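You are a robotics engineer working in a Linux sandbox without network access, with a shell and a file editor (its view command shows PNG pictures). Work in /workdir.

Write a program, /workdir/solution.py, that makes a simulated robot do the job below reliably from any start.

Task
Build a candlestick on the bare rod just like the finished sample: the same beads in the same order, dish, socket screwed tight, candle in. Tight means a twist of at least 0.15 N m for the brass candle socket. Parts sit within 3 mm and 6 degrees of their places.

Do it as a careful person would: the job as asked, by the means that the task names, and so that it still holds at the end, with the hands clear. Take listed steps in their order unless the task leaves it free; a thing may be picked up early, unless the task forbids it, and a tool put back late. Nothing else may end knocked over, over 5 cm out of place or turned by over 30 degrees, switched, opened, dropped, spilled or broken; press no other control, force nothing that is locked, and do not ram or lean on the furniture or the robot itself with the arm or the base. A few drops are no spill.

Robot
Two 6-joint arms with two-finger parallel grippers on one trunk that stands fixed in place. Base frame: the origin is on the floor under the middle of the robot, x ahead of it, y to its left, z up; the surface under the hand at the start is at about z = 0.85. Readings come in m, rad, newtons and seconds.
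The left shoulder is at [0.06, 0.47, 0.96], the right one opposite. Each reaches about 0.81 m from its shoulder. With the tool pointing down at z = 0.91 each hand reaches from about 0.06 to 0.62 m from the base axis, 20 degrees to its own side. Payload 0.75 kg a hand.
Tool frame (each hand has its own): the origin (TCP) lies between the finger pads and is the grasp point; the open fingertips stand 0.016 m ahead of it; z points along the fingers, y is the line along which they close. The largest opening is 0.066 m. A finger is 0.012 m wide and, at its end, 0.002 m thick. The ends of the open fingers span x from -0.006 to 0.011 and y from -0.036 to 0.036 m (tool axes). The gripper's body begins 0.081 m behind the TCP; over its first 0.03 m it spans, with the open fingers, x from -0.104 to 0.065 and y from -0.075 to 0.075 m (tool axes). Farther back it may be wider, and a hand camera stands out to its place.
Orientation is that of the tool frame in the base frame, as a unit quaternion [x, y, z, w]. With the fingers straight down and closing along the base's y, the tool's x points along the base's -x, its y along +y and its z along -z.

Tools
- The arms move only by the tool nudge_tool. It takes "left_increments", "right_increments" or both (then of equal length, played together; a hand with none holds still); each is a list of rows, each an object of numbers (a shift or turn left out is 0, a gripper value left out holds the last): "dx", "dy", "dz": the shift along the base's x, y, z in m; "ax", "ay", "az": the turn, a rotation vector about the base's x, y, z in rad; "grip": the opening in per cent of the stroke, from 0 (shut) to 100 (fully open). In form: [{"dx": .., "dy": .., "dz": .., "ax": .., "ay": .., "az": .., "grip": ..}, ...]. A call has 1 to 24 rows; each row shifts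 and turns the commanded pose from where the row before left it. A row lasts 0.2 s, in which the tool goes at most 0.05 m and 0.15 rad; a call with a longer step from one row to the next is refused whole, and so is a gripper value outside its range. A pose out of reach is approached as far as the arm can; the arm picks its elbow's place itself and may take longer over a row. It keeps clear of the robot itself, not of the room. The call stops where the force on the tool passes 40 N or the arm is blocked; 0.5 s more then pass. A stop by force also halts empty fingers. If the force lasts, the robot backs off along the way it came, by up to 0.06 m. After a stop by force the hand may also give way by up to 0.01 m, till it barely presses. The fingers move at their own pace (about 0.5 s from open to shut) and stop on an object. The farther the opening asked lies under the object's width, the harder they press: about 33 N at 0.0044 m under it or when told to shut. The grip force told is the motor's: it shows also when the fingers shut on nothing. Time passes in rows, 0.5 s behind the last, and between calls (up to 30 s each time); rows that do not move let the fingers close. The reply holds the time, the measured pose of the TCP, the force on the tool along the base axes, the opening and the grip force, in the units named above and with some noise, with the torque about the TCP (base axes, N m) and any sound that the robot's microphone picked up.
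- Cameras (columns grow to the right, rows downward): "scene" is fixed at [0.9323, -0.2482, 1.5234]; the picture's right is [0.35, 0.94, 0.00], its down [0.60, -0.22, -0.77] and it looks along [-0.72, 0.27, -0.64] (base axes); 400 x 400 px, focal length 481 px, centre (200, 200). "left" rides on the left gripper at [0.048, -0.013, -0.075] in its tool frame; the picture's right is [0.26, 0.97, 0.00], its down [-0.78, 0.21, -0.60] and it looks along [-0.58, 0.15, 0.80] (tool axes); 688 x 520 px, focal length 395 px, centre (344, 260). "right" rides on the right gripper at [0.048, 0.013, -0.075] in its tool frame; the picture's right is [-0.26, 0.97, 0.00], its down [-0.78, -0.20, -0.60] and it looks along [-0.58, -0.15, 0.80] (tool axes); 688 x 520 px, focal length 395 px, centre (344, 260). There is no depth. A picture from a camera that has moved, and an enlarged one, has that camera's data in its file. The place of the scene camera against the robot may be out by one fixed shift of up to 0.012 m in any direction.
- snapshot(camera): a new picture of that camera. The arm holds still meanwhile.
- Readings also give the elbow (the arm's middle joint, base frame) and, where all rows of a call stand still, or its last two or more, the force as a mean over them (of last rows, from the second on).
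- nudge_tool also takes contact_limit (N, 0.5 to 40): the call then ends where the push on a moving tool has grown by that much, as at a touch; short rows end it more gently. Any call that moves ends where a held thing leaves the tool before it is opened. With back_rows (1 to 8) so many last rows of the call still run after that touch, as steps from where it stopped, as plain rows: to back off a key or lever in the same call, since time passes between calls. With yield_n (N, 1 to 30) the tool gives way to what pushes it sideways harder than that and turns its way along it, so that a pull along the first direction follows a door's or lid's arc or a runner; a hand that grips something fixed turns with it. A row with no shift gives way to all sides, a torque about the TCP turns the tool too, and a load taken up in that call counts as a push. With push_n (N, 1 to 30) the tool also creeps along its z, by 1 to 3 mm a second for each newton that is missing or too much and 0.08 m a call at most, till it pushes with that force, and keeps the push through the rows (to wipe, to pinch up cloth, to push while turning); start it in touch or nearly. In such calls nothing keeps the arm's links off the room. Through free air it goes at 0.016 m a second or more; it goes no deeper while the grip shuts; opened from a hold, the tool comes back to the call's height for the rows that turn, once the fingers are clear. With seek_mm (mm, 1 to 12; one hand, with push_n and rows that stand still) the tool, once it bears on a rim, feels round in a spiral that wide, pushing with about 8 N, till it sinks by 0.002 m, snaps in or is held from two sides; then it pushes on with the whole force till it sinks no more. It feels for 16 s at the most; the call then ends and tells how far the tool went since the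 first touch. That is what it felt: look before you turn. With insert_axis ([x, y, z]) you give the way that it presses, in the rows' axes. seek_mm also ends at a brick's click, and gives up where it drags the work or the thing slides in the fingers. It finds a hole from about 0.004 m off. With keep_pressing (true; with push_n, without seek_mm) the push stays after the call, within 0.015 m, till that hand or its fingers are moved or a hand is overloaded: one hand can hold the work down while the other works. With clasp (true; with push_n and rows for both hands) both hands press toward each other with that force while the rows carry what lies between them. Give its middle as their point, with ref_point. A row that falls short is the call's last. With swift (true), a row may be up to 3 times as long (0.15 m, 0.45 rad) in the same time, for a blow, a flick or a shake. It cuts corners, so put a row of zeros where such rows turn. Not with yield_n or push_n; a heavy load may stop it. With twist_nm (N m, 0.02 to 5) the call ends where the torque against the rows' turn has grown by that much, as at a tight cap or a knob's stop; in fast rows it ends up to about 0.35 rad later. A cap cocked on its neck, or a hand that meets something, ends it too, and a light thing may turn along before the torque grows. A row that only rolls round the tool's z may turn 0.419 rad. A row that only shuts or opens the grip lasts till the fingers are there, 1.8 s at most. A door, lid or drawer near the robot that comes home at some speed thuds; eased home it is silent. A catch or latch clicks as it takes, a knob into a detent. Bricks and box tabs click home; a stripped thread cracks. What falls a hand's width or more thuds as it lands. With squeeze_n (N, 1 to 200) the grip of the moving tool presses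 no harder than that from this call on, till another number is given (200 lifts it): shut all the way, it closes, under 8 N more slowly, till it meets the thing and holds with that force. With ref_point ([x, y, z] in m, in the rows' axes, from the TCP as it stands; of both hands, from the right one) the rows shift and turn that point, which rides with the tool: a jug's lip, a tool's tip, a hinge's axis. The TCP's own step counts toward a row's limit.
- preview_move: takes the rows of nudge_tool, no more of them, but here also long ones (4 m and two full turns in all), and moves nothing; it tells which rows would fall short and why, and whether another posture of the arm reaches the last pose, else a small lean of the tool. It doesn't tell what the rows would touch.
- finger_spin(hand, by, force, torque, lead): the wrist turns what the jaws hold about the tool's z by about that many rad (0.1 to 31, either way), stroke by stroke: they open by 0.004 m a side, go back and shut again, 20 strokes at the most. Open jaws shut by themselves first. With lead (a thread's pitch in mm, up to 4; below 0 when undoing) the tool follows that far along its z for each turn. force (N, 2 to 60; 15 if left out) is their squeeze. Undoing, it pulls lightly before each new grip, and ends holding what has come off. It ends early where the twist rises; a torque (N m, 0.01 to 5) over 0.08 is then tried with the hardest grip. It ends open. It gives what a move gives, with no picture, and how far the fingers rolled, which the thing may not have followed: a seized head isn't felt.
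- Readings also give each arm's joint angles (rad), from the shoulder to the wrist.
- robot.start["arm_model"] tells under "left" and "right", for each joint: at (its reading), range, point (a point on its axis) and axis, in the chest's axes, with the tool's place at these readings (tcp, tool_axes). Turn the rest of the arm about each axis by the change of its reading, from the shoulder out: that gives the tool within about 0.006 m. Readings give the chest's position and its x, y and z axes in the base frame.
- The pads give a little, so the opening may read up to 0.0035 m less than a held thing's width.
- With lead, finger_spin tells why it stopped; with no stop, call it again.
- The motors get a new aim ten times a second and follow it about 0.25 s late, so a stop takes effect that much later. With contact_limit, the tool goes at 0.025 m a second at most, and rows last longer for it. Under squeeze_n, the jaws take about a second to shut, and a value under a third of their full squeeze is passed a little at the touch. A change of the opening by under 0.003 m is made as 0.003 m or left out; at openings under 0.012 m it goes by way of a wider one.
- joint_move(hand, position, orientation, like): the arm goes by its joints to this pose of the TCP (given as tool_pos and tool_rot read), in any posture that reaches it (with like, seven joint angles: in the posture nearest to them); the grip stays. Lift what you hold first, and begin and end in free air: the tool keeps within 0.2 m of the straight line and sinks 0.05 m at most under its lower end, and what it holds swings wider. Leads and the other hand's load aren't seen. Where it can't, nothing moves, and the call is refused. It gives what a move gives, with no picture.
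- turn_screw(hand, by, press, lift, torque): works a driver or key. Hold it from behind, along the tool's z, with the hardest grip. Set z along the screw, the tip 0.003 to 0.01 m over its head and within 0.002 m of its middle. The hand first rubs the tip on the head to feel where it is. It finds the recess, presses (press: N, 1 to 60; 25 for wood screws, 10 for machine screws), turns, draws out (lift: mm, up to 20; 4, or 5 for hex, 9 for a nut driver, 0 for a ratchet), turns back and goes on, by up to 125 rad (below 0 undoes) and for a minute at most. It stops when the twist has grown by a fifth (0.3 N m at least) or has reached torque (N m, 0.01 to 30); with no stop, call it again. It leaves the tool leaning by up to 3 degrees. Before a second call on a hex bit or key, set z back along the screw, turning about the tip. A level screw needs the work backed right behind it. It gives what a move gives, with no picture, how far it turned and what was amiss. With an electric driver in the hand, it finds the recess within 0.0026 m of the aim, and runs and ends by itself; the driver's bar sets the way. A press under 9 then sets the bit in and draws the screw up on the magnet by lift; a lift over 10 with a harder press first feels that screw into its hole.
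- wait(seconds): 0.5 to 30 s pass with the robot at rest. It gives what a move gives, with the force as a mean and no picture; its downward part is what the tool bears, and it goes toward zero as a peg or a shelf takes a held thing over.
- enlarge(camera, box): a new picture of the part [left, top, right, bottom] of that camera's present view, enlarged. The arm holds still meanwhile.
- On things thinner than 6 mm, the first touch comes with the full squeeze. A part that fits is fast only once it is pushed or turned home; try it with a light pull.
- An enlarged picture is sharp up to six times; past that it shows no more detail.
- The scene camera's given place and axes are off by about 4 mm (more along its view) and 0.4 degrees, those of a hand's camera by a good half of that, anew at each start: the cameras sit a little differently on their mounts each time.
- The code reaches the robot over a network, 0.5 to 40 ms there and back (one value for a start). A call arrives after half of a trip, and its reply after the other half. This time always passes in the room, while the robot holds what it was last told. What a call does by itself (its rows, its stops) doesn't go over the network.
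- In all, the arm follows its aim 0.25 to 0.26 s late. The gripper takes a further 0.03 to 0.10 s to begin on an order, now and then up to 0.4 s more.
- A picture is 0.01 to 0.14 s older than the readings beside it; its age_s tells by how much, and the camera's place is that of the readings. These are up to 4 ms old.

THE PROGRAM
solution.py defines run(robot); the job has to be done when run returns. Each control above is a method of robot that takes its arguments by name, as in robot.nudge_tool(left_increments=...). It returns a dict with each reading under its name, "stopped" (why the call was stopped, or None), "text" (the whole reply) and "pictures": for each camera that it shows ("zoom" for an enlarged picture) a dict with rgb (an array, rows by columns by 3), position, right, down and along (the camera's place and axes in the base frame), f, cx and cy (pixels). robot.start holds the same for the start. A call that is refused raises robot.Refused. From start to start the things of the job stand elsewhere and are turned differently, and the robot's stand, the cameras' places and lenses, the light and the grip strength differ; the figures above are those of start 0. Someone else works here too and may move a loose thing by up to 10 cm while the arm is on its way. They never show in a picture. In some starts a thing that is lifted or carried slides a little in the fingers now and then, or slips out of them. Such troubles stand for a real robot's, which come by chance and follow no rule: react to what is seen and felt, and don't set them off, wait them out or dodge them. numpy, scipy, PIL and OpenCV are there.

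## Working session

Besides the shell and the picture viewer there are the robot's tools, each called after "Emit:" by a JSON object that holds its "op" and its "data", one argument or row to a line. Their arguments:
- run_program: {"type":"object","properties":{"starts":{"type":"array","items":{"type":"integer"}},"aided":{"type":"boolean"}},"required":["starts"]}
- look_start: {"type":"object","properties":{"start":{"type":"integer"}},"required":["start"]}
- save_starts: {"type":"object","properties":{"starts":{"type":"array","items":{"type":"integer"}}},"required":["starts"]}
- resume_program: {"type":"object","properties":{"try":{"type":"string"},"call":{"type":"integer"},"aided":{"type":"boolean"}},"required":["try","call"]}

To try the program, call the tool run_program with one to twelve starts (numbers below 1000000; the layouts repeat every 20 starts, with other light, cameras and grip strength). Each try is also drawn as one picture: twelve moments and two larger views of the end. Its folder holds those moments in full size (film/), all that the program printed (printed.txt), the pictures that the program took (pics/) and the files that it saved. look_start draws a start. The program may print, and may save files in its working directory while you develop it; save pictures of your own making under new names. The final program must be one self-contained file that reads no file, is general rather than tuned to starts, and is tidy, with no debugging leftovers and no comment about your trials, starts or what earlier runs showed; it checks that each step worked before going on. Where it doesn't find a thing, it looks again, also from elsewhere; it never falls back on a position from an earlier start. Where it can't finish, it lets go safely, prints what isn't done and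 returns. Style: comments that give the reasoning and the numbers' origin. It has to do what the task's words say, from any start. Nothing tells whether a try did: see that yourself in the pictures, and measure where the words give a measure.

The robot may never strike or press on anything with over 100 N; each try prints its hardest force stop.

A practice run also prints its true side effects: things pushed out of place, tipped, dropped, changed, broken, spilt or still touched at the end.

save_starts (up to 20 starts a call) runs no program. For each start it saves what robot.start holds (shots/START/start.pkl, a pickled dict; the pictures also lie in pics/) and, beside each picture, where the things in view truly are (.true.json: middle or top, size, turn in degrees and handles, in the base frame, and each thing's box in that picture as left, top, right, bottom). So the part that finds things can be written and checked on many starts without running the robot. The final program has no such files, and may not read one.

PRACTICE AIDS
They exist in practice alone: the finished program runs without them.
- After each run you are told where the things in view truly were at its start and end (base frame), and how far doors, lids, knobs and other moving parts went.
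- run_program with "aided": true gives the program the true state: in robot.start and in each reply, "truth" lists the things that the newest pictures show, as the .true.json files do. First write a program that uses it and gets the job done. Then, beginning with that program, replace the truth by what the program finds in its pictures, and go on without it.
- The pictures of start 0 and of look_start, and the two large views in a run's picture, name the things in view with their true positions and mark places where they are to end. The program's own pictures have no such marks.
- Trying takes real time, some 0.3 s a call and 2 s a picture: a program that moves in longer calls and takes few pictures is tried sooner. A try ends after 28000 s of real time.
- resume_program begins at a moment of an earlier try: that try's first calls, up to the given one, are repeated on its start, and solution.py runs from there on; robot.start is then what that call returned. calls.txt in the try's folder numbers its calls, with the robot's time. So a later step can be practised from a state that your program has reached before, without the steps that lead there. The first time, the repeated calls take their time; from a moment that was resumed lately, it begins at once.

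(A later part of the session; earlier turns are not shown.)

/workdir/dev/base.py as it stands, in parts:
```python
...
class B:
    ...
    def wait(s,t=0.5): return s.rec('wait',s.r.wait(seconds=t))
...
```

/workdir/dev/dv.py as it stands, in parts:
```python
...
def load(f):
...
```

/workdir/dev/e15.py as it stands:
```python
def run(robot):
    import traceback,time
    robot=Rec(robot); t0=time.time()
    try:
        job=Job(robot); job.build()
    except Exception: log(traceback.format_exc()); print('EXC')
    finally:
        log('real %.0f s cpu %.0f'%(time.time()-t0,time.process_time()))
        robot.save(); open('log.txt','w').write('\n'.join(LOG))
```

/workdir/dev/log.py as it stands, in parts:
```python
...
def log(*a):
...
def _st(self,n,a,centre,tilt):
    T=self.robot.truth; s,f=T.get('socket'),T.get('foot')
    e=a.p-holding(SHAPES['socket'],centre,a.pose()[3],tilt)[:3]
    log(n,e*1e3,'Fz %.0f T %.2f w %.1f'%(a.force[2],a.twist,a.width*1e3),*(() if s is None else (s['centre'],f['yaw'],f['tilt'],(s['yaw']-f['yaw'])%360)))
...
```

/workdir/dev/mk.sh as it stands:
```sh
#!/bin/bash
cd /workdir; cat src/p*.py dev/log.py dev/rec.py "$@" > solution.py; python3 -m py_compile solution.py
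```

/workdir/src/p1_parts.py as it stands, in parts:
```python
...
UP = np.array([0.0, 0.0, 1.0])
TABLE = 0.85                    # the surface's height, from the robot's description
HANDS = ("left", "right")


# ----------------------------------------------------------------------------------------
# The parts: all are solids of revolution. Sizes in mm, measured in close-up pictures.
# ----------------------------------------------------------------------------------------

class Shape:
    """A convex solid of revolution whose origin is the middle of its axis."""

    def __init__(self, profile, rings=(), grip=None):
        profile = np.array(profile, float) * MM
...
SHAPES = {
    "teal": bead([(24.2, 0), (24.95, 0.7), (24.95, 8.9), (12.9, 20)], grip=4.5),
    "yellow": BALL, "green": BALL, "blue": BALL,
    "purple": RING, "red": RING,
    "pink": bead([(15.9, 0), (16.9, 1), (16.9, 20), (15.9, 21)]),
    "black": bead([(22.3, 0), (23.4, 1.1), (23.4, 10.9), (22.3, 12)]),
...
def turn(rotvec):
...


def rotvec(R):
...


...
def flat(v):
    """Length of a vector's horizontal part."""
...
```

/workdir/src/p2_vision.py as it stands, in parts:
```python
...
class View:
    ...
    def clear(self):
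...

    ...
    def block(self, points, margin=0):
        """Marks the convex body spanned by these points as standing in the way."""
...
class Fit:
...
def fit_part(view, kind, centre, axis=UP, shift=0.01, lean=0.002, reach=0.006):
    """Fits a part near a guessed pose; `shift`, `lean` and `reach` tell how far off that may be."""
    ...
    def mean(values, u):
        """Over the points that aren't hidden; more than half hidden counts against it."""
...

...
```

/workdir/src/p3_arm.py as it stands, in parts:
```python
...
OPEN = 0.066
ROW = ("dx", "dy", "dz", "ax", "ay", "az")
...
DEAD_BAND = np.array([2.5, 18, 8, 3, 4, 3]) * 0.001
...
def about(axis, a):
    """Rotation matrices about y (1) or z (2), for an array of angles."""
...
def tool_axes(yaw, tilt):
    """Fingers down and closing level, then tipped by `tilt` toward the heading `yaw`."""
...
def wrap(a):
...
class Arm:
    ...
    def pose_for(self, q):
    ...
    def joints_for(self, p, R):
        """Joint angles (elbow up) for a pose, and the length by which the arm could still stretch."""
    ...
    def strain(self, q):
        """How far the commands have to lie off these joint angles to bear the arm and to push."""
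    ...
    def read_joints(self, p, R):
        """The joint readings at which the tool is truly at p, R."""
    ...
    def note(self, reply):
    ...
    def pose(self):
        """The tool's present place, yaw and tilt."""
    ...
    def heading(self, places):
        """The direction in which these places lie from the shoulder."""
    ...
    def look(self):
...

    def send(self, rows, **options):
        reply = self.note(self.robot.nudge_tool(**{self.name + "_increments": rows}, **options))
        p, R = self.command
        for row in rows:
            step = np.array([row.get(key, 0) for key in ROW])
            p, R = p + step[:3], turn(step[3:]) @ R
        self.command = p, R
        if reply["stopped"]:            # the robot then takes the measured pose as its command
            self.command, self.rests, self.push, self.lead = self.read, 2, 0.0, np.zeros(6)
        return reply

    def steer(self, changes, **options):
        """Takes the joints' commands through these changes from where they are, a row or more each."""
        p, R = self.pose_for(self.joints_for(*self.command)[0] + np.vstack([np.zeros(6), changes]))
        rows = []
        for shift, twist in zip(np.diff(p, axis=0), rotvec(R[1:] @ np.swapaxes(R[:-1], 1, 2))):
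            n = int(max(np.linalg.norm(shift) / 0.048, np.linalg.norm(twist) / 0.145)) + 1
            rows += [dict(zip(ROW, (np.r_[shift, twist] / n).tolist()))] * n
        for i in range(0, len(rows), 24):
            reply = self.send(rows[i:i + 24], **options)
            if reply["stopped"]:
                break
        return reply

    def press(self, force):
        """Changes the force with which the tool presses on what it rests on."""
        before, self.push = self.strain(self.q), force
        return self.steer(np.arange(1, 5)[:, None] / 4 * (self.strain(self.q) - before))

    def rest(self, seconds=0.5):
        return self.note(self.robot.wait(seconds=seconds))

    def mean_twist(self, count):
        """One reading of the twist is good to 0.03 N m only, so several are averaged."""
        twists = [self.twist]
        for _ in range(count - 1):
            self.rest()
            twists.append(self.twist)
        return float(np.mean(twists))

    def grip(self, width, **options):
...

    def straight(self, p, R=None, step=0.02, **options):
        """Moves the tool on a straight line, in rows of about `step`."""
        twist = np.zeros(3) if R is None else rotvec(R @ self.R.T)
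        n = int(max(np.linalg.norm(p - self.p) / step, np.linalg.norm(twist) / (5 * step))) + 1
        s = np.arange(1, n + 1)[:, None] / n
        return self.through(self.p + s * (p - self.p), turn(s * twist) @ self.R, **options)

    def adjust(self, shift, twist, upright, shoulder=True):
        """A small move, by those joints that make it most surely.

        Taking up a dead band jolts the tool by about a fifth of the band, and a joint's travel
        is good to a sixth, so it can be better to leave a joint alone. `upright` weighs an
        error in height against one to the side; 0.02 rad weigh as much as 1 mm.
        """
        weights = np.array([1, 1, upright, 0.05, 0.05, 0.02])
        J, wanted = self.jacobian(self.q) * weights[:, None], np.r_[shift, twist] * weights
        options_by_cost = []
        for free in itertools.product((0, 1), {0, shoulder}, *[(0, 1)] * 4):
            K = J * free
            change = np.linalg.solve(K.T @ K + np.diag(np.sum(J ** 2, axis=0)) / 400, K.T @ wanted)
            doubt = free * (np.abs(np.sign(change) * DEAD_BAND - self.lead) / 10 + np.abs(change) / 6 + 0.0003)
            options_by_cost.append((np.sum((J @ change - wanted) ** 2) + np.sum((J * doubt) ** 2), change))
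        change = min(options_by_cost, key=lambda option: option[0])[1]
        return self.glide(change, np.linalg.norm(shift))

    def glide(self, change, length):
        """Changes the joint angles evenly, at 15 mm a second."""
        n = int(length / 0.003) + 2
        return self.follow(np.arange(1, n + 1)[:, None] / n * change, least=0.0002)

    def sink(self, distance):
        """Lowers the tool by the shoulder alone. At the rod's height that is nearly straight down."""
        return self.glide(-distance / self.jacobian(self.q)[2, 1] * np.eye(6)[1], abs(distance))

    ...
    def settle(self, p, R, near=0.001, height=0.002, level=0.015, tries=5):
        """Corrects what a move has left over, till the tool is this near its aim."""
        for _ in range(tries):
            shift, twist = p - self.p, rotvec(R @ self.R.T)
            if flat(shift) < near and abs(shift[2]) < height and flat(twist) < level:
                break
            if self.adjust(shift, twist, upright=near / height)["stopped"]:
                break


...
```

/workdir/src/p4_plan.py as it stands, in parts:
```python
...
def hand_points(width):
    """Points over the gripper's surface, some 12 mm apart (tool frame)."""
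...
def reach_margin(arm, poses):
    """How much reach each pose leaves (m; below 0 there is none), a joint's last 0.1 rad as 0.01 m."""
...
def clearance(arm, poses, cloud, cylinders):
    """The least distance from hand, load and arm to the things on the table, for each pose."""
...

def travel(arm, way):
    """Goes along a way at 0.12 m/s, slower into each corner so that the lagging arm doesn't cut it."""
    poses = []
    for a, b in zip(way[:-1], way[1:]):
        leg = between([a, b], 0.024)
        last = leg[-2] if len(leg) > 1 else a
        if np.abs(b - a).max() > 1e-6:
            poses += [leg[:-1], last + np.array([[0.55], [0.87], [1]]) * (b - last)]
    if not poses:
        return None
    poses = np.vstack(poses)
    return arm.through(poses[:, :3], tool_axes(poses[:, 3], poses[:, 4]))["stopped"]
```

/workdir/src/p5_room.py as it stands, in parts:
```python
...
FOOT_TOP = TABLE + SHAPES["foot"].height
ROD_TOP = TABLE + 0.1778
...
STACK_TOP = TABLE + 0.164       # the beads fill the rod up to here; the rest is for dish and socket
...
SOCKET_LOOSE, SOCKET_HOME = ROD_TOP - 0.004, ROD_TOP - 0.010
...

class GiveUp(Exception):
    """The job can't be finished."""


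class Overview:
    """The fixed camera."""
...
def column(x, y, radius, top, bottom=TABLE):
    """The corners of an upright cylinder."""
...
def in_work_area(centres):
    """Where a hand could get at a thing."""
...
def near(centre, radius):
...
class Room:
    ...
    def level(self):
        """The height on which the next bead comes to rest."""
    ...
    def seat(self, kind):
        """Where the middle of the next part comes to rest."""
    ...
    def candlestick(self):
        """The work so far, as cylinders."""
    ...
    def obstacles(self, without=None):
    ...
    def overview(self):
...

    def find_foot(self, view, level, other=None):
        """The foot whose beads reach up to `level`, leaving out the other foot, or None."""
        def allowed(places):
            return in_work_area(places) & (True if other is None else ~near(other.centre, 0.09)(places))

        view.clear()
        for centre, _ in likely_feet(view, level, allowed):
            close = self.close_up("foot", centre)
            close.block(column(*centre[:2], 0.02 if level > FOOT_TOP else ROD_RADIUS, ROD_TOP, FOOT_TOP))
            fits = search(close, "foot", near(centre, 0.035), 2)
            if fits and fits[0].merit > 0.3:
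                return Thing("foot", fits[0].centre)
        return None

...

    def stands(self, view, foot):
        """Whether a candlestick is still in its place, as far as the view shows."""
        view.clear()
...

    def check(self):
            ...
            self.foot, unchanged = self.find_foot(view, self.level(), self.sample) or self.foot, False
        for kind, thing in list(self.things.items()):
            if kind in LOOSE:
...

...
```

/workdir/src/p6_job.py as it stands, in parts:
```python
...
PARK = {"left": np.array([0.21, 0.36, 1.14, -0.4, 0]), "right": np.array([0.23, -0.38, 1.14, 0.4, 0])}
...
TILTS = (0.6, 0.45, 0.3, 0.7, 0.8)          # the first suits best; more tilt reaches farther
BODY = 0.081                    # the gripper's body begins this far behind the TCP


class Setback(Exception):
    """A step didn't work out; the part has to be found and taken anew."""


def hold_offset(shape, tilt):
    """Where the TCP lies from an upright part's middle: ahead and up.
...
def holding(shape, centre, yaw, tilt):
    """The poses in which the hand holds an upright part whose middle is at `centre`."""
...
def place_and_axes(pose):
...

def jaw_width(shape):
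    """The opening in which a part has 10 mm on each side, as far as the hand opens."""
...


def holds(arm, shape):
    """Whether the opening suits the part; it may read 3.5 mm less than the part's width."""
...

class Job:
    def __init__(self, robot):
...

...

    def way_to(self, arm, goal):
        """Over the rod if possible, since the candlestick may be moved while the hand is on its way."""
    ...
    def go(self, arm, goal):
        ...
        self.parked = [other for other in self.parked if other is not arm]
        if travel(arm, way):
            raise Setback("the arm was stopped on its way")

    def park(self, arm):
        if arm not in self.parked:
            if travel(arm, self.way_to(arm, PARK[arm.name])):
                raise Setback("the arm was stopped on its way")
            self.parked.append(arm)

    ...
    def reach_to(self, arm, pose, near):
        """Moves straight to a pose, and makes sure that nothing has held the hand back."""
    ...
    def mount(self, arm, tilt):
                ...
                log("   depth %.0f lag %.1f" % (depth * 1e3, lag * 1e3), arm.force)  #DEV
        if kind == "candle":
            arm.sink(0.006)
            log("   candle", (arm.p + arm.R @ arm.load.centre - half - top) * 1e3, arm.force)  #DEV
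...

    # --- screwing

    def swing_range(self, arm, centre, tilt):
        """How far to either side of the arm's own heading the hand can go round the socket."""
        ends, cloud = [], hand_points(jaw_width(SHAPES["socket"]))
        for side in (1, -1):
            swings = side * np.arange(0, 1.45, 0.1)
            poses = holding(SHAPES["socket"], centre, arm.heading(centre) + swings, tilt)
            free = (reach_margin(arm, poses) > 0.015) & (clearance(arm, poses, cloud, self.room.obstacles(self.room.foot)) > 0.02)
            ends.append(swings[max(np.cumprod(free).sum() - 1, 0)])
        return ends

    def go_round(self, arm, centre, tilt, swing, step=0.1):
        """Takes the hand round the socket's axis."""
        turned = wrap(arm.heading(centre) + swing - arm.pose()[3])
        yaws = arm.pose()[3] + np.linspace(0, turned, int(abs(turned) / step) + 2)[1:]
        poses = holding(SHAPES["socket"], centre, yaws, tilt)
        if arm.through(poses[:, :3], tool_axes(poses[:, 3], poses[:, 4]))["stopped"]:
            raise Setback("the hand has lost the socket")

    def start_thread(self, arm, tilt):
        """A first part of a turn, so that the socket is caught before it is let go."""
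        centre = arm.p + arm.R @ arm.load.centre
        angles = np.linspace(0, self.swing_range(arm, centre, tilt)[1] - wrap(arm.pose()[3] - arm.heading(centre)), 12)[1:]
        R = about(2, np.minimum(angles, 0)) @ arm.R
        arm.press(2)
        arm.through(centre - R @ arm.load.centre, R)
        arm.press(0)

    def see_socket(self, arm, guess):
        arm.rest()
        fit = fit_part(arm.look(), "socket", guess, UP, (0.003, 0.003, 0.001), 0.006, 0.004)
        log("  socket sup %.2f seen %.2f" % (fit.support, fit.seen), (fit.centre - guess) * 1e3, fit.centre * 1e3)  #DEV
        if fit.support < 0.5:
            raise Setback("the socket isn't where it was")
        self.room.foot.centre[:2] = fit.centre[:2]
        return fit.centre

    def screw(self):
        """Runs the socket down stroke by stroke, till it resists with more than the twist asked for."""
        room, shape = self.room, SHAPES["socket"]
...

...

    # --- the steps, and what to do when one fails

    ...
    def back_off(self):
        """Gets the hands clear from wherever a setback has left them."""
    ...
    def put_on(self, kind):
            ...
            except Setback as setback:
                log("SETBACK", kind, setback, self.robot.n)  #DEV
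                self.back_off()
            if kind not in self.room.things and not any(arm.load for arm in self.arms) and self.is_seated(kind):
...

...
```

```bash
cd /workdir; python3 - <<'E'
def sub(f,a,b,n=1):
    s=open(f).read(); assert s.count(a)>=1,(f,a); open(f,'w').write(s.replace(a,b,n))
def cut(f,a,b,new):
    s=open(f).read(); i=s.index(a); j=s.index(b,i) if b else len(s); open(f,'w').write(s[:i]+new+s[j:])
A='src/p3_arm.py'
sub('src/p6_job.py','''class Setback(Exception):
    """A step didn't work out; the part has to be found and taken anew."""


''','')
sub('src/p5_room.py','''class GiveUp(Exception):
    """The job can't be finished."""


''','')
sub('src/p1_parts.py','''HANDS = ("left", "right")

''','''HANDS = ("left", "right")


class Setback(Exception):
    """A step didn't work out; it is to be tried anew after a fresh look."""


class GiveUp(Exception):
    """The job can't be finished."""

''')
cut(A,'    def send(self, rows','    def straight(self','''    def send(self, rows, **options):
        reply = self.note(self.robot.nudge_tool(**{self.name + "_increments": rows}, **options))
        if reply["stopped"]:            # the robot then takes the measured pose as its command
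            self.command, self.rests, self.push, self.lead = self.read, 2, 0.0, np.zeros(6)
            raise Setback(reply["stopped"])
        for row in rows:
            step = np.array([row.get(key, 0) for key in ROW])
            self.command = self.command[0] + step[:3], turn(step[3:]) @ self.command[1]

    def steer(self, changes):
        """Takes the joints' commands through these changes from where they are, a row or more each."""
        p, R = self.pose_for(self.joints_for(*self.command)[0] + np.vstack([np.zeros(6), changes]))
        rows = []
        for shift, twist in zip(np.diff(p, axis=0), rotvec(R[1:] @ np.swapaxes(R[:-1], 1, 2))):
            n = int(max(np.linalg.norm(shift) / 0.048, np.linalg.norm(twist) / 0.145)) + 1
            rows += [dict(zip(ROW, (np.r_[shift, twist] / n).tolist()))] * n
        for i in range(0, len(rows), 24):
            self.send(rows[i:i + 24])

    def press(self, force):
        """Changes the force with which the tool presses on what it rests on.

        The shoulder does the pushing, once its command has crossed its dead band.
        """
        before, self.push = self.strain(self.q) + self.lead, force
        self.lead[1] = DEAD_BAND[1]
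        self.steer(np.arange(1, 5)[:, None] / 4 * (self.strain(self.q) + self.lead - before))

    def rest(self, seconds=0.5):
        self.note(self.robot.wait(seconds=seconds))

    def grip(self, width, **options):
        self.send([{"grip": float(np.clip(100 * width / OPEN, 0, 100))}], **options)

    def follow(self, changes, least):
        """Takes the joints through these changes from their present angles, one row each.

        A joint stays put till its command has crossed its dead band, so the command leads
        by that much, wherever the joint is to go farther than `least`.
        """
        start = self.q.copy()
        lead, turning_point, commands = self.lead.copy(), np.zeros(6), [self.lead.copy()]
        for change, ahead in zip(changes, np.vstack([changes[1:], changes[-1:]])):
            way = np.sign(ahead - turning_point) * (np.abs(ahead - turning_point) > least)
            lead = np.where(way != 0, way * DEAD_BAND, lead)
            turning_point = np.where(way != 0, ahead, turning_point)
            commands.append(change + lead)
        strains = [self.strain(start + change) - self.strain(start) for change in changes]
        self.steer(np.array(commands[1:]) - commands[0] + strains)
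        if self.push:                   # the joints then go as the thing in the fingers lets them
            self.lead = lead
            return
        # A joint that slid has its command at the band's edge; one that didn't is short of it.
        moved = self.q - start
        slid = (np.abs(changes).max(axis=0) > 0.03) | (moved * lead > 0.002 * DEAD_BAND)
        short = np.clip(commands[-1] - moved, -0.9 * DEAD_BAND, 0.9 * DEAD_BAND)
        self.lead = np.where(slid, np.sign(lead) * DEAD_BAND, short)
        if slid[1] and slid[2] and np.abs(changes[-1, :5]).max() > 0.1:
            self.rests += 1
            (p, R), (p1, R1) = self.command, self.pose_for(self.joints_for(*self.read)[0] + self.lead + self.strain(self.q))
            self.command = p + (p1 - p) / min(self.rests, 15), turn(rotvec(R1 @ R.T) / min(self.rests, 15)) @ R

    def through(self, p, R):
        """Takes the tool through these true poses; a joint isn't troubled for under 0.0015 rad."""
        changes = wrap(self.read_joints(p, R) - self.joints_for(*self.read)[0])
        self.follow(changes * (np.abs(changes).max(axis=0) > 0.0015), 0.0015)

''')
sub(A,'def straight(self, p, R=None, step=0.02, **options):','def straight(self, p, R=None, step=0.02):')
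sub(A,'        return self.through(self.p + s * (p - self.p), turn(s * twist) @ self.R, **options)','        self.through(self.p + s * (p - self.p), turn(s * twist) @ self.R)')
sub(A,'        return self.glide(change, np','        self.glide(change, np')
sub(A,'        return self.follow(np.arange(1, n + 1)[:, None] / n * change, least=0.0002)','        self.follow(np.arange(1, n + 1)[:, None] / n * change, 0.0002)')
sub(A,'        return self.glide(-distance','        self.glide(-distance')
sub(A,'''            if self.adjust(shift, twist, upright=near / height)["stopped"]:
                break''','''            self.adjust(shift, twist, upright=near / height)''')
sub('src/p4_plan.py','''    if not poses:
        return None
    poses = np.vstack(poses)
    return arm.through(poses[:, :3], tool_axes(poses[:, 3], poses[:, 4]))["stopped"]''','''    if poses:
        poses = np.vstack(poses)
        arm.through(poses[:, :3], tool_axes(poses[:, 3], poses[:, 4]))''')
R='src/p5_room.py'
sub(R,'''    def find_foot(self, view, level, other=None):
        """The foot whose beads reach up to `level`, leaving out the other foot, or None."""
        def allowed(places):
            return in_work_area(places) & (True if other is None else ~near(other.centre, 0.09)(places))
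''','''    def find_foot(self, view, level, other=None, area=in_work_area):
        """The foot whose beads reach up to `level`, leaving out the other foot, or None."""
        def allowed(places):
            return area(places) & (True if other is None else ~near(other.centre, 0.09)(places))
''')
sub(R,'''            if fits and fits[0].merit > 0.3:
                return Thing''','''            if fits: log("  find foot", fits[0].centre * 1e3, "merit %.2f" % fits[0].merit)  #DEV
            if fits and fits[0].merit > 0.3:
                return Thing''')
cut(R,'    def stands(self','        for kind, thing in list(','''    def follow_foot(self, view, foot, level, other):
        """A candlestick's foot: the same, unless the view shows that it has been moved."""
        view.clear()
        view.block(column(*foot.centre[:2], 0.025, ROD_TOP, FOOT_TOP))
        fit = fit_part(view, "foot", foot.centre, UP, (0.004, 0.004, 0.001), 0.002, 0.006)
        if fit.support < 0.85 or flat(fit.centre - foot.centre) > 0.002: log("  stands seen %.2f sup %.2f" % (fit.seen, fit.support), (fit.centre - foot.centre) * 1e3)  #DEV
        if fit.seen < 0.3 or (fit.support > 0.75 and flat(fit.centre - foot.centre) < 0.003):
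            return foot
        found = self.find_foot(view, level, other, near(foot.centre, 0.13))      # it goes 0.1 m at most
        return found if found and flat(found.centre - foot.centre) > 0.003 else foot

    def check(self):
        """Tells whether everything in view is still in its place, and finds what isn't."""
        view, before = self.overview(), (self.sample, self.foot)
        self.sample = self.follow_foot(view, self.sample, STACK_TOP, self.foot)
        self.foot = self.follow_foot(view, self.foot, self.level(), self.sample)
        unchanged = before == (self.sample, self.foot)
''')
J='src/p6_job.py'
sub(J,'''        if travel(arm, way):
            raise Setback("the arm was stopped on its way")''','''        travel(arm, way)''')
sub(J,'''            if travel(arm, self.way_to(arm, PARK[arm.name])):
                raise Setback("the arm was stopped on its way")''','''            travel(arm, self.way_to(arm, PARK[arm.name]))''')
cut(J,'    # --- screwing','    # --- the steps','''    # --- screwing

    def swing_range(self, arm, centre, tilt):
        """How far to either side of the arm's own heading the hand can go round the socket."""
        ends, cloud = [], hand_points(jaw_width(SHAPES["socket"]))
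        for side in (1, -1):
            swings = side * np.arange(0, 1.45, 0.1)
            poses = at_socket(centre, arm.heading(centre) + swings, tilt)
            free = (reach_margin(arm, poses) > 0.015) & (clearance(arm, poses, cloud, self.room.obstacles(self.room.foot)) > 0.02)
            ends.append(swings[max(np.cumprod(free).sum() - 1, 0)])
        return ends

    def go_round(self, arm, centre, tilt, swing):
        """Takes the open hand round the socket's axis."""
        turned = wrap(arm.heading(centre) + swing - arm.pose()[3])
        poses = at_socket(centre, arm.pose()[3] + np.linspace(0, turned, int(abs(turned) / 0.14) + 2)[1:], tilt)
        arm.through(poses[:, :3], tool_axes(poses[:, 3], poses[:, 4]))

    def stroke(self, arm, centre, angle):
        """The joint angles, 0.1 rad apart, that turn the hand clockwise about an upright axis.

        They are played as they are. Steering by the readings would fight the thread, and
        tip or lift the candlestick.
        """
        R = about(2, -0.1 * np.arange(round(angle / 0.1) + 1))
        return np.unwrap(arm.read_joints(centre + R @ (arm.p - centre), R @ arm.R), axis=0)

    def start_thread(self, arm, tilt):
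        """A first part of a turn, so that the socket is caught before it is let go."""
        centre = arm.p + arm.R @ arm.load.centre
        angle = wrap(arm.pose()[3] - arm.heading(centre)) - self.swing_range(arm, centre, tilt)[1]
        plan = self.stroke(arm, centre, max(angle, 0.1))
        arm.press(3)
        arm.follow(plan[1:] - plan[0], 0.003)
        arm.press(0)

    def see_socket(self, arm, guess):
        arm.rest()
        view = arm.look()
        fit = max((fit_part(view, "socket", guess, UP, (off, off, off / 2), 0.006, 1.5 * off) for off in (0.003, 0.008)),
                  key=lambda fit: fit.support)
        log("  socket sup %.2f seen %.2f" % (fit.support, fit.seen), (fit.centre - guess) * 1e3, fit.centre * 1e3)  #DEV
        if fit.support < 0.5:
            raise Setback("the socket isn't where it was")
        self.room.foot.centre[:2] = fit.centre[:2]
        return fit.centre

    def screw(self):
        """Runs the socket down stroke by stroke, till it resists with more than the twist asked for."""
        shape, centre = SHAPES["socket"], self.room.seat("socket")
        postures = [(arm, tilt, self.swing_range(arm, centre, tilt)) for arm in self.arms for tilt in np.arange(0, 0.8, 0.15)]
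        arm, tilt, (first, last) = max(postures, key=lambda posture: np.ptp(posture[2]) - 1.5 * posture[1])
        log("screw", arm.name, "tilt %.2f" % tilt, "%.1f %.1f" % (first, last))  #DEV
        if first - last < 0.4:
            raise GiveUp("no hand can turn the socket")
        retreat = {"away": 0.04} if tilt > 0.4 else {"back": 0.04}
        self.go(arm, moved(at_socket(centre, arm.heading(centre), tilt), **retreat))
        arm.grip(jaw_width(shape))
        centre = self.see_socket(arm, centre)
        self.reach_to(arm, at_socket(centre, arm.heading(centre), tilt), 0.002)

        gauge = Gauge()
        for stroke in range(int(55 / (first - last))):      # six turns are 38 rad; the rest is for slip
            self.go_round(arm, centre, tilt, first)
            if stroke:                  # the first stroke, with open fingers, shows the joints' own friction
                centre = self.see_socket(arm, centre)
                arm.settle(*place_and_axes(at_socket(centre, arm.heading(centre) + first, tilt)), near=0.001, height=0.0015)
                arm.grip(0, squeeze_n=200)
                if not holds(arm, shape):
                    raise Setback("the fingers missed the socket")
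                arm.press(SCREW_PRESS)
            plan, at, in_hand = self.stroke(arm, centre, first - last), 0, arm.R.T @ (centre - arm.p)
            row = []  #DEV
            while at < len(plan) - 1 and not gauge.finished():
                to = min(at + (2 if gauge.bearing else 3), len(plan) - 1)
                arm.follow(plan[at + 1:to + 1] - plan[at], 0.003)
                at = to
                row.append((gauge.read(at, arm.twist, dry=not stroke) * 100, arm.force[2], self.robot.truth.get("foot", {}).get("tilt", -1)))  #DEV
                if gauge.bearing: self.st("  bears %.3f" % gauge.bearing[-1], arm, centre, tilt)  #DEV
            log("  twist/Fz/tilt", " | ".join(" ".join("%.0f" % x for x in c) for c in zip(*row)))  #DEV
            self.st("  end", arm, centre, tilt)  #DEV
            if stroke:
                centre = np.r_[(arm.p + arm.R @ in_hand)[:2], centre[2]]
                arm.press(0)
                arm.grip(jaw_width(shape))
            if gauge.finished():
                break
        centre = self.see_socket(arm, centre)
        arm.straight(*place_and_axes(moved(arm.pose(), **retreat)), step=0.01)
        if not gauge.tight() or centre[2] - shape.height / 2 > SOCKET_HOME + 0.002:
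            raise Setback("the socket doesn't get tight")

''')
sub(J,'''def jaw_width(shape):''','''def at_socket(centre, yaw, tilt):
    """The poses for screwing: no table is in the way, so tilted fingers can reach up to 5 mm deeper."""
    return moved(holding(SHAPES["socket"], centre, yaw, tilt), away=-0.001 - 0.004 * min(tilt / 0.6, 1))


def jaw_width(shape):''')
sub(J,'''class Job:''','''class Gauge:
    """Tells from the wrist's readings how hard the socket resists.

    A reading is good to 0.03 N m, and holds the joints' friction, which is the same at the
    same place of each stroke. Past its seat the socket resists by 0.05 N m more every 0.1 rad.
    """

    def __init__(self):
        self.idle = []          # place in the stroke and reading, while nothing resists
        self.bearing = []       # the twists since it began to resist

    def read(self, place, reading, dry):
        twist = 0 if dry else reading - np.mean([idle for at, idle in self.idle if abs(at - place) <= 2])
        if twist > 0.1:
            self.bearing.append(twist)
        else:
            self.bearing = []
            self.idle.append((place, reading))
        return twist if not dry else reading  #DEV

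    def finished(self):
        """Well over the twist asked for, or so far on that the foot must be turning along."""
        return len(self.bearing) >= 6 or sum(self.bearing[-2:]) > 2 * (TIGHT + 0.08)

    def tight(self):
        return sum(sorted(self.bearing)[-2:]) > 2 * (TIGHT + 0.04)


class Job:''')
sub(J,'''BODY = 0.081 ''','''TIGHT = 0.15                    # N m, as the task asks
SCREW_PRESS = 8                 # N: keeps the foot flat on the table, and from turning along
BODY = 0.081 ''')
sub(J,'''        if kind == "candle":
            arm.sink(0.006)''','''        if kind == "candle":
            arm.sink(0.004)''')
sub('dev/log.py',"e=a.p-holding(SHAPES['socket'],centre,a.pose()[3],tilt)[:3]","e=a.p-at_socket(centre,a.pose()[3],tilt)[:3]")
sub(J,'''                log("SETBACK", kind, setback, self.robot.n)  #DEV
                self.back_off()''','''                log("SETBACK", kind, setback, self.robot.n)  #DEV
                self.back_off()''')
E
grep -n "stopped\|mean_twist" src/*.py; dev/mk.sh dev/e15.py
```

```text
src/p3_arm.py:236:        if reply["stopped"]:            # the robot then takes the measured pose as its command
src/p3_arm.py:238:            raise Setback(reply["stopped"])
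```

Emit:
{"op": "run_program", "data": {
  "starts": [1,2,3,6,7,11,14,19],
  "aided": true
}}

```text
start 1: the program ran to its end; ended at 1031 s after 802 calls; force stops 0; side effects: none; picture: runs/022_start1/film.png
truly, at the start (base frame, m): candlestick foot middle [0.335, 0.068, 0.939], turned -91.0 degrees; teal cone bead middle [0.429, -0.205, 0.86], turned -75.0 degrees; yellow ball bead middle [0.258, 0.221, 0.863], turned 102.0 degrees; purple ring bead middle [0.44, -0.031, 0.857], turned -84.0 degrees; pink drum bead middle [0.295, 0.29, 0.861], turned 147.0 degrees; black disc bead middle [0.288, -0.03, 0.856], turned -90.0 degrees; orange spindle bead middle [0.325, 0.162, 0.86], turned -95.0 degrees; green ball bead middle [0.378, -0.103, 0.863], turned -4.0 degrees; grey drip dish middle [0.433, 0.18, 0.855], turned -115.0 degrees; cream candle middle [0.282, -0.189, 0.89], turned 110.0 degrees; brass candle socket middle [0.332, -0.234, 0.865], turned 13.0 degrees; blue ball bead middle [0.356, -0.03, 0.863], turned -90.0 degrees; finished sample candlestick middle [0.419, 0.311, 0.98], turned -76.0 degrees; candle block middle [0.438, -0.12, 0.862], turned -90.0 degrees; red ring bead middle [0.452, 0.08, 0.857], turned -90.0 degrees; clean paper cup middle [0.55, 0.05, 0.892], turned -80.0 degrees
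truly, at the end (base frame, m): candlestick foot middle [0.333, 0.077, 0.939], turned -40.0 degrees; teal cone bead middle [0.333, 0.076, 0.884], turned -43.0 degrees; yellow ball bead middle [0.333, 0.076, 0.907], turned 132.0 degrees; purple ring bead middle [0.333, 0.076, 0.927], turned -48.0 degrees; pink drum bead middle [0.333, 0.076, 0.945], turned 117.0 degrees; black disc bead middle [0.333, 0.076, 0.962], turned -9.0 degrees; orange spindle bead middle [0.333, 0.076, 0.978], turned -15.0 degrees; green ball bead middle [0.333, 0.076, 1.001], turned 83.0 degrees; grey drip dish middle [0.333, 0.076, 1.018], turned -176.0 degrees; cream candle middle [0.282, -0.189, 0.89], turned 110.0 degrees; brass candle socket middle [0.333, 0.077, 1.033], turned -81.0 degrees; blue ball bead middle [0.356, -0.03, 0.863], turned -90.0 degrees; red ring bead middle [0.452, 0.08, 0.857], turned -90.0 degrees; clean paper cup middle [0.54, 0.145, 0.892], turned -125.0 degrees; clean paper cup middle [0.55, 0.05, 0.892], turned -80.0 degrees; finished sample candlestick middle [0.419, 0.311, 0.98], turned -76.0 degrees
truly, parts that move: scale tare button slides from 0 (shut) to 2 (open) mm: -0 at the start, -0 to -0 on the way, -0 at the end
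EXC

start 2: the program ran to its end; ended at 898 s after 723 calls; force stops 0; side effects: none; picture: runs/022_start2/film.png
truly, at the start (base frame, m): candlestick foot middle [0.354, 0.037, 0.939], turned -87.0 degrees; teal cone bead middle [0.349, -0.198, 0.86], turned -87.0 degrees; yellow ball bead middle [0.287, 0.149, 0.863], turned -47.0 degrees; purple ring bead middle [0.44, -0.087, 0.857], turned 125.0 degrees; pink drum bead middle [0.249, 0.225, 0.861], turned -59.0 degrees; black disc bead middle [0.291, -0.069, 0.856], turned 178.0 degrees; orange spindle bead middle [0.355, 0.139, 0.86], turned -93.0 degrees; green ball bead middle [0.302, -0.315, 0.863], turned 63.0 degrees; grey drip dish middle [0.444, 0.141, 0.855], turned -89.0 degrees; cream candle middle [0.313, -0.128, 0.89], turned 7.0 degrees; brass candle socket middle [0.393, -0.266, 0.865], turned -164.0 degrees; blue ball bead middle [0.356, -0.08, 0.863], turned -90.0 degrees; finished sample candlestick middle [0.411, 0.256, 0.98], turned -85.0 degrees; candle block middle [0.438, -0.17, 0.862], turned -90.0 degrees; red ring bead middle [0.452, 0.03, 0.857], turned -90.0 degrees; clean paper cup middle [0.55, 0.0, 0.892], turned -80.0 degrees
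truly, at the end (base frame, m): candlestick foot middle [0.332, 0.071, 0.939], turned -132.0 degrees; teal cone bead middle [0.332, 0.071, 0.884], turned 168.0 degrees; yellow ball bead middle [0.332, 0.071, 0.907], turned -110.0 degrees; purple ring bead middle [0.332, 0.071, 0.927], turned 44.0 degrees; pink drum bead middle [0.332, 0.071, 0.945], turned -132.0 degrees; black disc bead middle [0.332, 0.071, 0.962], turned 118.0 degrees; orange spindle bead middle [0.332, 0.071, 0.978], turned -145.0 degrees; green ball bead middle [0.332, 0.071, 1.001], turned -1.0 degrees; grey drip dish middle [0.332, 0.071, 1.018], turned -179.0 degrees; cream candle middle [0.332, 0.07, 1.07], turned 17.0 degrees; brass candle socket middle [0.332, 0.071, 1.033], turned 110.0 degrees; finished sample candlestick middle [0.411, 0.256, 0.98], turned -85.0 degrees; candle block middle [0.438, -0.17, 0.862], turned -90.0 degrees; clean paper cup middle [0.54, 0.285, 0.892], turned -95.0 degrees; blue ball bead middle [0.356, -0.08, 0.863], turned -90.0 degrees; scale tare button middle [0.544, -0.235, 0.869], slid to -0.0 (shut 0.0, open 0.002)
truly, parts that move: scale tare button slides from 0 (shut) to 2 (open) mm: -0 at the start, -0 to -0 on the way, -0 at the end

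start 3: the program ran to its end; ended at 1141 s after 904 calls; force stops 0; side effects: none; picture: runs/022_start3/film.png
truly, at the start (base frame, m): candlestick foot middle [0.447, -0.078, 0.939], turned -95.0 degrees; teal cone bead middle [0.366, -0.271, 0.86], turned -92.0 degrees; yellow ball bead middle [0.405, 0.023, 0.863], turned -86.0 degrees; purple ring bead middle [0.546, -0.136, 0.857], turned -89.0 degrees; pink drum bead middle [0.383, 0.195, 0.861], turned -56.0 degrees; black disc bead middle [0.363, -0.181, 0.856], turned -87.0 degrees; orange spindle bead middle [0.382, 0.104, 0.86], turned 94.0 degrees; green ball bead middle [0.475, -0.38, 0.863], turned 102.0 degrees; grey drip dish middle [0.488, 0.035, 0.855], turned -103.0 degrees; cream candle middle [0.452, -0.246, 0.89], turned -72.0 degrees; brass candle socket middle [0.543, -0.413, 0.865], turned -52.0 degrees; blue ball bead middle [0.456, -0.18, 0.863], turned -90.0 degrees; finished sample candlestick middle [0.498, 0.14, 0.98], turned -87.0 degrees; candle block middle [0.538, -0.27, 0.862], turned -90.0 degrees; red ring bead middle [0.552, -0.07, 0.857], turned -90.0 degrees; clean paper cup middle [0.65, -0.1, 0.892], turned -80.0 degrees
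truly, at the end (base frame, m): candlestick foot middle [0.43, -0.109, 0.939], turned 77.0 degrees; teal cone bead middle [0.43, -0.109, 0.884], turned 63.0 degrees; yellow ball bead middle [0.429, -0.109, 0.907], turned 106.0 degrees; purple ring bead middle [0.429, -0.109, 0.927], turned 46.0 degrees; pink drum bead middle [0.429, -0.109, 0.945], turned 108.0 degrees; black disc bead middle [0.429, -0.109, 0.962], turned 108.0 degrees; orange spindle bead middle [0.429, -0.109, 0.978], turned -98.0 degrees; grey drip dish middle [0.43, -0.109, 1.018], turned 17.0 degrees; cream candle middle [0.43, -0.109, 1.069], turned -91.0 degrees; brass candle socket middle [0.43, -0.109, 1.032], turned -57.0 degrees; blue ball bead middle [0.456, -0.18, 0.863], turned -90.0 degrees; candle block middle [0.538, -0.27, 0.862], turned -90.0 degrees; finished sample candlestick middle [0.498, 0.14, 0.98], turned -87.0 degrees
truly, parts that move: scale tare button slides from 0 (shut) to 2 (open) mm: -0 at the start, -0 to -0 on the way, -0 at the end

start 6: the program ran to its end; ended at 999 s after 789 calls; force stops 0; side effects: none; picture: runs/022_start6/film.png
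truly, at the start (base frame, m): candlestick foot middle [0.445, 0.08, 0.939], turned -90.0 degrees; teal cone bead middle [0.427, -0.1, 0.86], turned 12.0 degrees; yellow ball bead middle [0.359, 0.053, 0.863], turned -134.0 degrees; purple ring bead middle [0.376, 0.204, 0.857], turned -1.0 degrees; pink drum bead middle [0.407, 0.274, 0.861], turned -7.0 degrees; black disc bead middle [0.397, -0.026, 0.856], turned -91.0 degrees; orange spindle bead middle [0.448, 0.189, 0.86], turned -75.0 degrees; green ball bead middle [0.544, -0.25, 0.863], turned -71.0 degrees; grey drip dish middle [0.534, 0.193, 0.855], turned -89.0 degrees; cream candle middle [0.398, -0.217, 0.89], turned 15.0 degrees; brass candle socket middle [0.428, -0.162, 0.865], turned 29.0 degrees; blue ball bead middle [0.456, -0.03, 0.863], turned -90.0 degrees; finished sample candlestick middle [0.509, 0.31, 0.98], turned -77.0 degrees; candle block middle [0.538, -0.12, 0.862], turned -90.0 degrees; red ring bead middle [0.552, 0.08, 0.857], turned -90.0 degrees; clean paper cup middle [0.64, 0.145, 0.892], turned -125.0 degrees
truly, at the end (base frame, m): candlestick foot middle [0.435, 0.103, 0.939], turned 174.0 degrees; teal cone bead middle [0.435, 0.103, 0.884], turned -72.0 degrees; yellow ball bead middle [0.435, 0.103, 0.907], turned 119.0 degrees; purple ring bead middle [0.435, 0.103, 0.927], turned -131.0 degrees; pink drum bead middle [0.435, 0.103, 0.945], turned -148.0 degrees; black disc bead middle [0.435, 0.103, 0.962], turned 152.0 degrees; orange spindle bead middle [0.435, 0.103, 0.978], turned 133.0 degrees; green ball bead middle [0.435, 0.103, 1.001], turned 118.0 degrees; grey drip dish middle [0.435, 0.102, 1.018], turned -157.0 degrees; cream candle middle [0.435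, 0.102, 1.07], turned -22.0 degrees; brass candle socket middle [0.435, 0.103, 1.033], turned -36.0 degrees; finished sample candlestick middle [0.509, 0.31, 0.98], turned -77.0 degrees
truly, parts that move: scale tare button slides from 0 (shut) to 2 (open) mm: -0 at the start, -0 to -0 on the way, -0 at the end

start 7: the program ran to its end; ended at 1014 s after 779 calls; force stops 0; side effects: none; picture: runs/022_start7/film.png
truly, at the start (base frame, m): candlestick foot middle [0.406, -0.045, 0.939], turned -94.0 degrees; teal cone bead middle [0.357, -0.311, 0.86], turned -25.0 degrees; yellow ball bead middle [0.399, 0.051, 0.863], turned 32.0 degrees; purple ring bead middle [0.473, -0.158, 0.857], turned -100.0 degrees; pink drum bead middle [0.503, 0.06, 0.861], turned -13.0 degrees; black disc bead middle [0.35, -0.189, 0.856], turned -88.0 degrees; orange spindle bead middle [0.303, -0.109, 0.86], turned 108.0 degrees; green ball bead middle [0.504, -0.342, 0.863], turned -44.0 degrees; grey drip dish middle [0.306, 0.162, 0.854], turned 88.0 degrees; cream candle middle [0.454, -0.429, 0.89], turned -119.0 degrees; brass candle socket middle [0.329, -0.458, 0.865], turned -165.0 degrees; blue ball bead middle [0.406, -0.18, 0.863], turned -90.0 degrees; finished sample candlestick middle [0.45, 0.166, 0.98], turned -76.0 degrees; candle block middle [0.488, -0.27, 0.862], turned -90.0 degrees; red ring bead middle [0.502, -0.07, 0.857], turned -90.0 degrees; scale tare button middle [0.594, -0.335, 0.869], slid to -0.0 (shut 0.0, open 0.002)
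truly, at the end (base frame, m): candlestick foot middle [0.337, -0.086, 0.939], turned 94.0 degrees; teal cone bead middle [0.337, -0.086, 0.884], turned 157.0 degrees; yellow ball bead middle [0.337, -0.086, 0.907], turned -175.0 degrees; purple ring bead middle [0.337, -0.086, 0.927], turned 112.0 degrees; pink drum bead middle [0.337, -0.086, 0.945], turned 101.0 degrees; black disc bead middle [0.337, -0.086, 0.962], turned 151.0 degrees; orange spindle bead middle [0.337, -0.086, 0.978], turned -93.0 degrees; green ball bead middle [0.337, -0.086, 1.001], turned 107.0 degrees; grey drip dish middle [0.337, -0.085, 1.018], turned 61.0 degrees; cream candle middle [0.337, -0.086, 1.07], turned -109.0 degrees; brass candle socket middle [0.337, -0.086, 1.033], turned 83.0 degrees; finished sample candlestick middle [0.45, 0.166, 0.98], turned -76.0 degrees; blue ball bead middle [0.406, -0.18, 0.863], turned -90.0 degrees; candle block middle [0.488, -0.27, 0.862], turned -90.0 degrees
truly, parts that move: scale tare button slides from 0 (shut) to 2 (open) mm: -0 at the start, -0 to -0 on the way, -0 at the end

start 11: the program ran to its end; ended at 939 s after 729 calls; force stops 0; side effects: none; picture: runs/022_start11/film.png
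truly, at the start (base frame, m): candlestick foot middle [0.365, 0.063, 0.939], turned -91.0 degrees; teal cone bead middle [0.316, -0.132, 0.86], turned 136.0 degrees; yellow ball bead middle [0.409, 0.189, 0.863], turned 135.0 degrees; purple ring bead middle [0.511, -0.01, 0.857], turned -82.0 degrees; pink drum bead middle [0.331, 0.192, 0.861], turned -65.0 degrees; black disc bead middle [0.311, -0.035, 0.856], turned -90.0 degrees; orange spindle bead middle [0.303, 0.305, 0.86], turned 175.0 degrees; green ball bead middle [0.418, -0.11, 0.863], turned -169.0 degrees; grey drip dish middle [0.489, 0.17, 0.855], turned -87.0 degrees; cream candle middle [0.391, -0.273, 0.89], turned 109.0 degrees; brass candle socket middle [0.515, -0.235, 0.865], turned -159.0 degrees; finished sample candlestick middle [0.428, 0.297, 0.98], turned -87.0 degrees; blue ball bead middle [0.406, -0.03, 0.863], turned -90.0 degrees; candle block middle [0.488, -0.12, 0.862], turned -90.0 degrees; clean paper cup middle [0.59, 0.335, 0.892], turned -95.0 degrees; red ring bead middle [0.502, 0.08, 0.857], turned -90.0 degrees
truly, at the end (base frame, m): candlestick foot middle [0.334, 0.077, 0.939], turned -96.0 degrees; teal cone bead middle [0.334, 0.077, 0.884], turned 169.0 degrees; yellow ball bead middle [0.334, 0.077, 0.907], turned 97.0 degrees; purple ring bead middle [0.334, 0.077, 0.927], turned -69.0 degrees; pink drum bead middle [0.335, 0.077, 0.945], turned -141.0 degrees; black disc bead middle [0.335, 0.077, 0.962], turned -126.0 degrees; orange spindle bead middle [0.334, 0.077, 0.978], turned 105.0 degrees; green ball bead middle [0.334, 0.077, 1.001], turned -122.0 degrees; grey drip dish middle [0.334, 0.077, 1.018], turned -141.0 degrees; cream candle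 middle [0.334, 0.077, 1.07], turned 177.0 degrees; brass candle socket middle [0.334, 0.077, 1.033], turned -180.0 degrees; finished sample candlestick middle [0.428, 0.297, 0.98], turned -87.0 degrees
truly, parts that move: scale tare button slides from 0 (shut) to 2 (open) mm: -0 at the start, -0 to -0 on the way, -0 at the end

start 14: the program ran to its end; ended at 536 s after 476 calls; force stops 0; side effects: stick cup is still touched; picture: runs/022_start14/film.png
truly, at the start (base frame, m): candlestick foot middle [0.381, 0.083, 0.939], turned -90.0 degrees; teal cone bead middle [0.414, -0.27, 0.86], turned -11.0 degrees; yellow ball bead middle [0.332, 0.339, 0.863], turned -136.0 degrees; purple ring bead middle [0.483, -0.002, 0.857], turned -70.0 degrees; pink drum bead middle [0.333, 0.258, 0.861], turned -76.0 degrees; black disc bead middle [0.34, -0.039, 0.856], turned -99.0 degrees; orange spindle bead middle [0.36, 0.18, 0.86], turned -101.0 degrees; green ball bead middle [0.404, -0.101, 0.863], turned -147.0 degrees; grey drip dish middle [0.451, 0.187, 0.855], turned -76.0 degrees; cream candle middle [0.4, -0.206, 0.89], turned -45.0 degrees; brass candle socket middle [0.492, -0.237, 0.865], turned -156.0 degrees; finished sample candlestick middle [0.46, 0.3, 0.98], turned -75.0 degrees; steel plate middle [0.633, -0.453, 0.864], turned -90.0 degrees; steel plate middle [0.633, -0.452, 0.86], turned -90.0 degrees; red ring bead middle [0.502, 0.08, 0.857], turned -90.0 degrees; clean paper cup middle [0.59, 0.335, 0.892], turned -95.0 degrees
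truly, at the end (base frame, m): candlestick foot middle [0.381, 0.083, 0.939], turned -90.0 degrees; teal cone bead middle [0.382, 0.083, 0.884], turned -5.0 degrees; yellow ball bead middle [0.381, 0.084, 0.907], turned -177.0 degrees; purple ring bead middle [0.382, 0.083, 0.927], turned -39.0 degrees; pink drum bead middle [0.381, 0.083, 0.945], turned -131.0 degrees; black disc bead middle [0.381, 0.083, 0.962], turned -122.0 degrees; orange spindle bead middle [0.381, 0.083, 0.978], turned -72.0 degrees; green ball bead middle [0.382, 0.083, 1.001], turned -129.0 degrees; grey drip dish middle [0.382, 0.083, 1.018], turned -129.0 degrees; cream candle middle [0.4, -0.206, 0.89], turned -45.0 degrees; brass candle socket middle [0.126, 0.042, 0.848], turned 163.0 degrees; blue ball bead middle [0.406, -0.03, 0.863], turned -90.0 degrees; red ring bead middle [0.502, 0.08, 0.857], turned -90.0 degrees; candle block middle [0.488, -0.12, 0.862], turned -90.0 degrees; finished sample candlestick middle [0.46, 0.3, 0.98], turned -75.0 degrees
truly, parts that move: scale tare button slides from 0 (shut) to 2 (open) mm: -0 at the start, -0 to -0 on the way, -0 at the end
EXC

start 19: the program ran to its end; ended at 942 s after 745 calls; force stops 0; side effects: none; picture: runs/022_start19/film.png
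truly, at the start (base frame, m): candlestick foot middle [0.348, -0.032, 0.939], turned -92.0 degrees; teal cone bead middle [0.276, -0.201, 0.86], turned 87.0 degrees; yellow ball bead middle [0.258, -0.059, 0.863], turned 117.0 degrees; purple ring bead middle [0.455, -0.107, 0.857], turned -76.0 degrees; pink drum bead middle [0.285, 0.213, 0.861], turned 118.0 degrees; black disc bead middle [0.288, -0.13, 0.856], turned -90.0 degrees; orange spindle bead middle [0.308, 0.079, 0.86], turned 11.0 degrees; green ball bead middle [0.449, -0.302, 0.863], turned 57.0 degrees; grey drip dish middle [0.407, 0.075, 0.855], turned -83.0 degrees; cream candle middle [0.38, -0.21, 0.896], turned -120.0 degrees; brass candle socket middle [0.345, -0.381, 0.865], turned -85.0 degrees; blue ball bead middle [0.356, -0.13, 0.863], turned -90.0 degrees; candle block middle [0.38, -0.21, 0.862], turned -120.0 degrees; finished sample candlestick middle [0.415, 0.209, 0.98], turned -69.0 degrees; red ring bead middle [0.452, -0.02, 0.857], turned -90.0 degrees; clean paper cup middle [0.54, 0.045, 0.892], turned -125.0 degrees
truly, at the end (base frame, m): candlestick foot middle [0.348, -0.014, 0.939], turned -128.0 degrees; teal cone bead middle [0.349, -0.014, 0.884], turned -4.0 degrees; yellow ball bead middle [0.349, -0.014, 0.907], turned 74.0 degrees; purple ring bead middle [0.349, -0.014, 0.927], turned -97.0 degrees; pink drum bead middle [0.349, -0.014, 0.945], turned 27.0 degrees; black disc bead middle [0.349, -0.014, 0.962], turned -151.0 degrees; orange spindle bead middle [0.349, -0.014, 0.978], turned -1.0 degrees; green ball bead middle [0.349, -0.014, 1.001], turned 6.0 degrees; grey drip dish middle [0.349, -0.014, 1.018], turned 171.0 degrees; cream candle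 middle [0.349, -0.014, 1.07], turned -137.0 degrees; brass candle socket middle [0.348, -0.014, 1.033], turned 176.0 degrees; finished sample candlestick middle [0.415, 0.209, 0.98], turned -69.0 degrees; candle block middle [0.38, -0.209, 0.862], turned -120.0 degrees; blue ball bead middle [0.356, -0.13, 0.863], turned -90.0 degrees; scale tare button middle [0.544, -0.285, 0.869], slid to -0.0 (shut 0.0, open 0.002); clean paper cup middle [0.54, 0.235, 0.892], turned -95.0 degrees
truly, parts that move: scale tare button slides from 0 (shut) to 2 (open) mm: -0 at the start, -0 to -0 on the way, -0 at the end
```

```bash
cd /workdir; cat > dev/sum.sh <<'E'
#!/bin/bash
for d in /workdir/runs/$1_*; do echo -n "== $(basename $d): "; grep -E "SETBACK|DONE|^real|Error|^<run_path>.*GiveUp|relay|no way|^screw" $d/log.txt | sed -E 's/DONE ([a-z]{2})[a-z]* .*/\1/' | tr '\n' ';' | cut -c1-900; echo; done
E
chmod +x dev/sum.sh; dev/sum.sh 022
```

```text
== 022_start1: te;ye;pu;pi;bl;or;gr;di;so;screw left tilt 0.00 1.4 -1.4;SETBACK screw the fingers missed the socket 584;screw left tilt 0.00 1.4 -1.4;SETBACK screw the socket doesn't get tight 793;screw left tilt 0.00 1.4 -1.4;SETBACK screw the socket isn't where it was 802;<run_path>.GiveUp: the socket isn't where it was;real 1732 s cpu 21;

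== 022_start11: te;ye;pu;pi;bl;or;gr;di;so;screw left tilt 0.00 1.4 -1.4;ca;real 1485 s cpu 19;

== 022_start14: te;ye;pu;SETBACK pink the fingers missed it 179;pi;bl;or;gr;di;SETBACK socket it isn't where it was 399;SETBACK socket it isn't where it was 411;SETBACK socket it isn't where it was 423;SETBACK socket it isn't where it was 435;SETBACK socket it isn't where it was 447;SETBACK socket it isn't where it was 459;SETBACK socket it isn't where it was 471;<run_path>.GiveUp: the socket won't go on;real 598 s cpu 19;

== 022_start19: te;ye;pu;SETBACK pink it isn't where it was 183;pi;bl;or;gr;di;so;screw right tilt 0.30 1.3 -1.3;ca;real 1518 s cpu 20;

== 022_start2: SETBACK teal things have been moved 70;te;SETBACK yellow it isn't where it was 115;ye;pu;pi;bl;or;gr;SETBACK dish it isn't where it was 326;di;so;screw left tilt 0.30 1.4 -1.4;ca;real 1442 s cpu 21;

== 022_start3: SETBACK teal things have been moved 68;SETBACK teal things have been moved 76;te;ye;pu;SETBACK pink it isn't where it was 192;pi;bl;SETBACK orange the fingers missed it 274;or;gr;di;so;screw right tilt 0.45 1.1 -1.1;SETBACK screw stopped in row 1 (right hand): the held thing left the tool; the commanded pose is now the measured one 718;screw right tilt 0.30 1.3 -1.3;SETBACK screw the socket doesn't get tight 833;screw right tilt 0.30 1.4 -1.4;ca;real 2111 s cpu 24;

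== 022_start6: te;SETBACK yellow it isn't where it was 105;ye;pu;pi;bl;or;gr;di;so;screw left tilt 0.60 1.3 -1.3;SETBACK screw the socket doesn't get tight 581;screw left tilt 0.45 1.2 -1.2;relay candle [400. -75. 890.];ca;real 1712 s cpu 24;

== 022_start7: te;SETBACK yellow it isn't where it was 99;ye;pu;SETBACK pink stopped in row 6 (left hand): the held thing left the tool; the commanded pose is now the measured one 184;pi;bl;or;gr;di;so;screw right tilt 0.60 1.3 -1.3;SETBACK candle things have been moved 733;ca;real 1804 s cpu 21;
```

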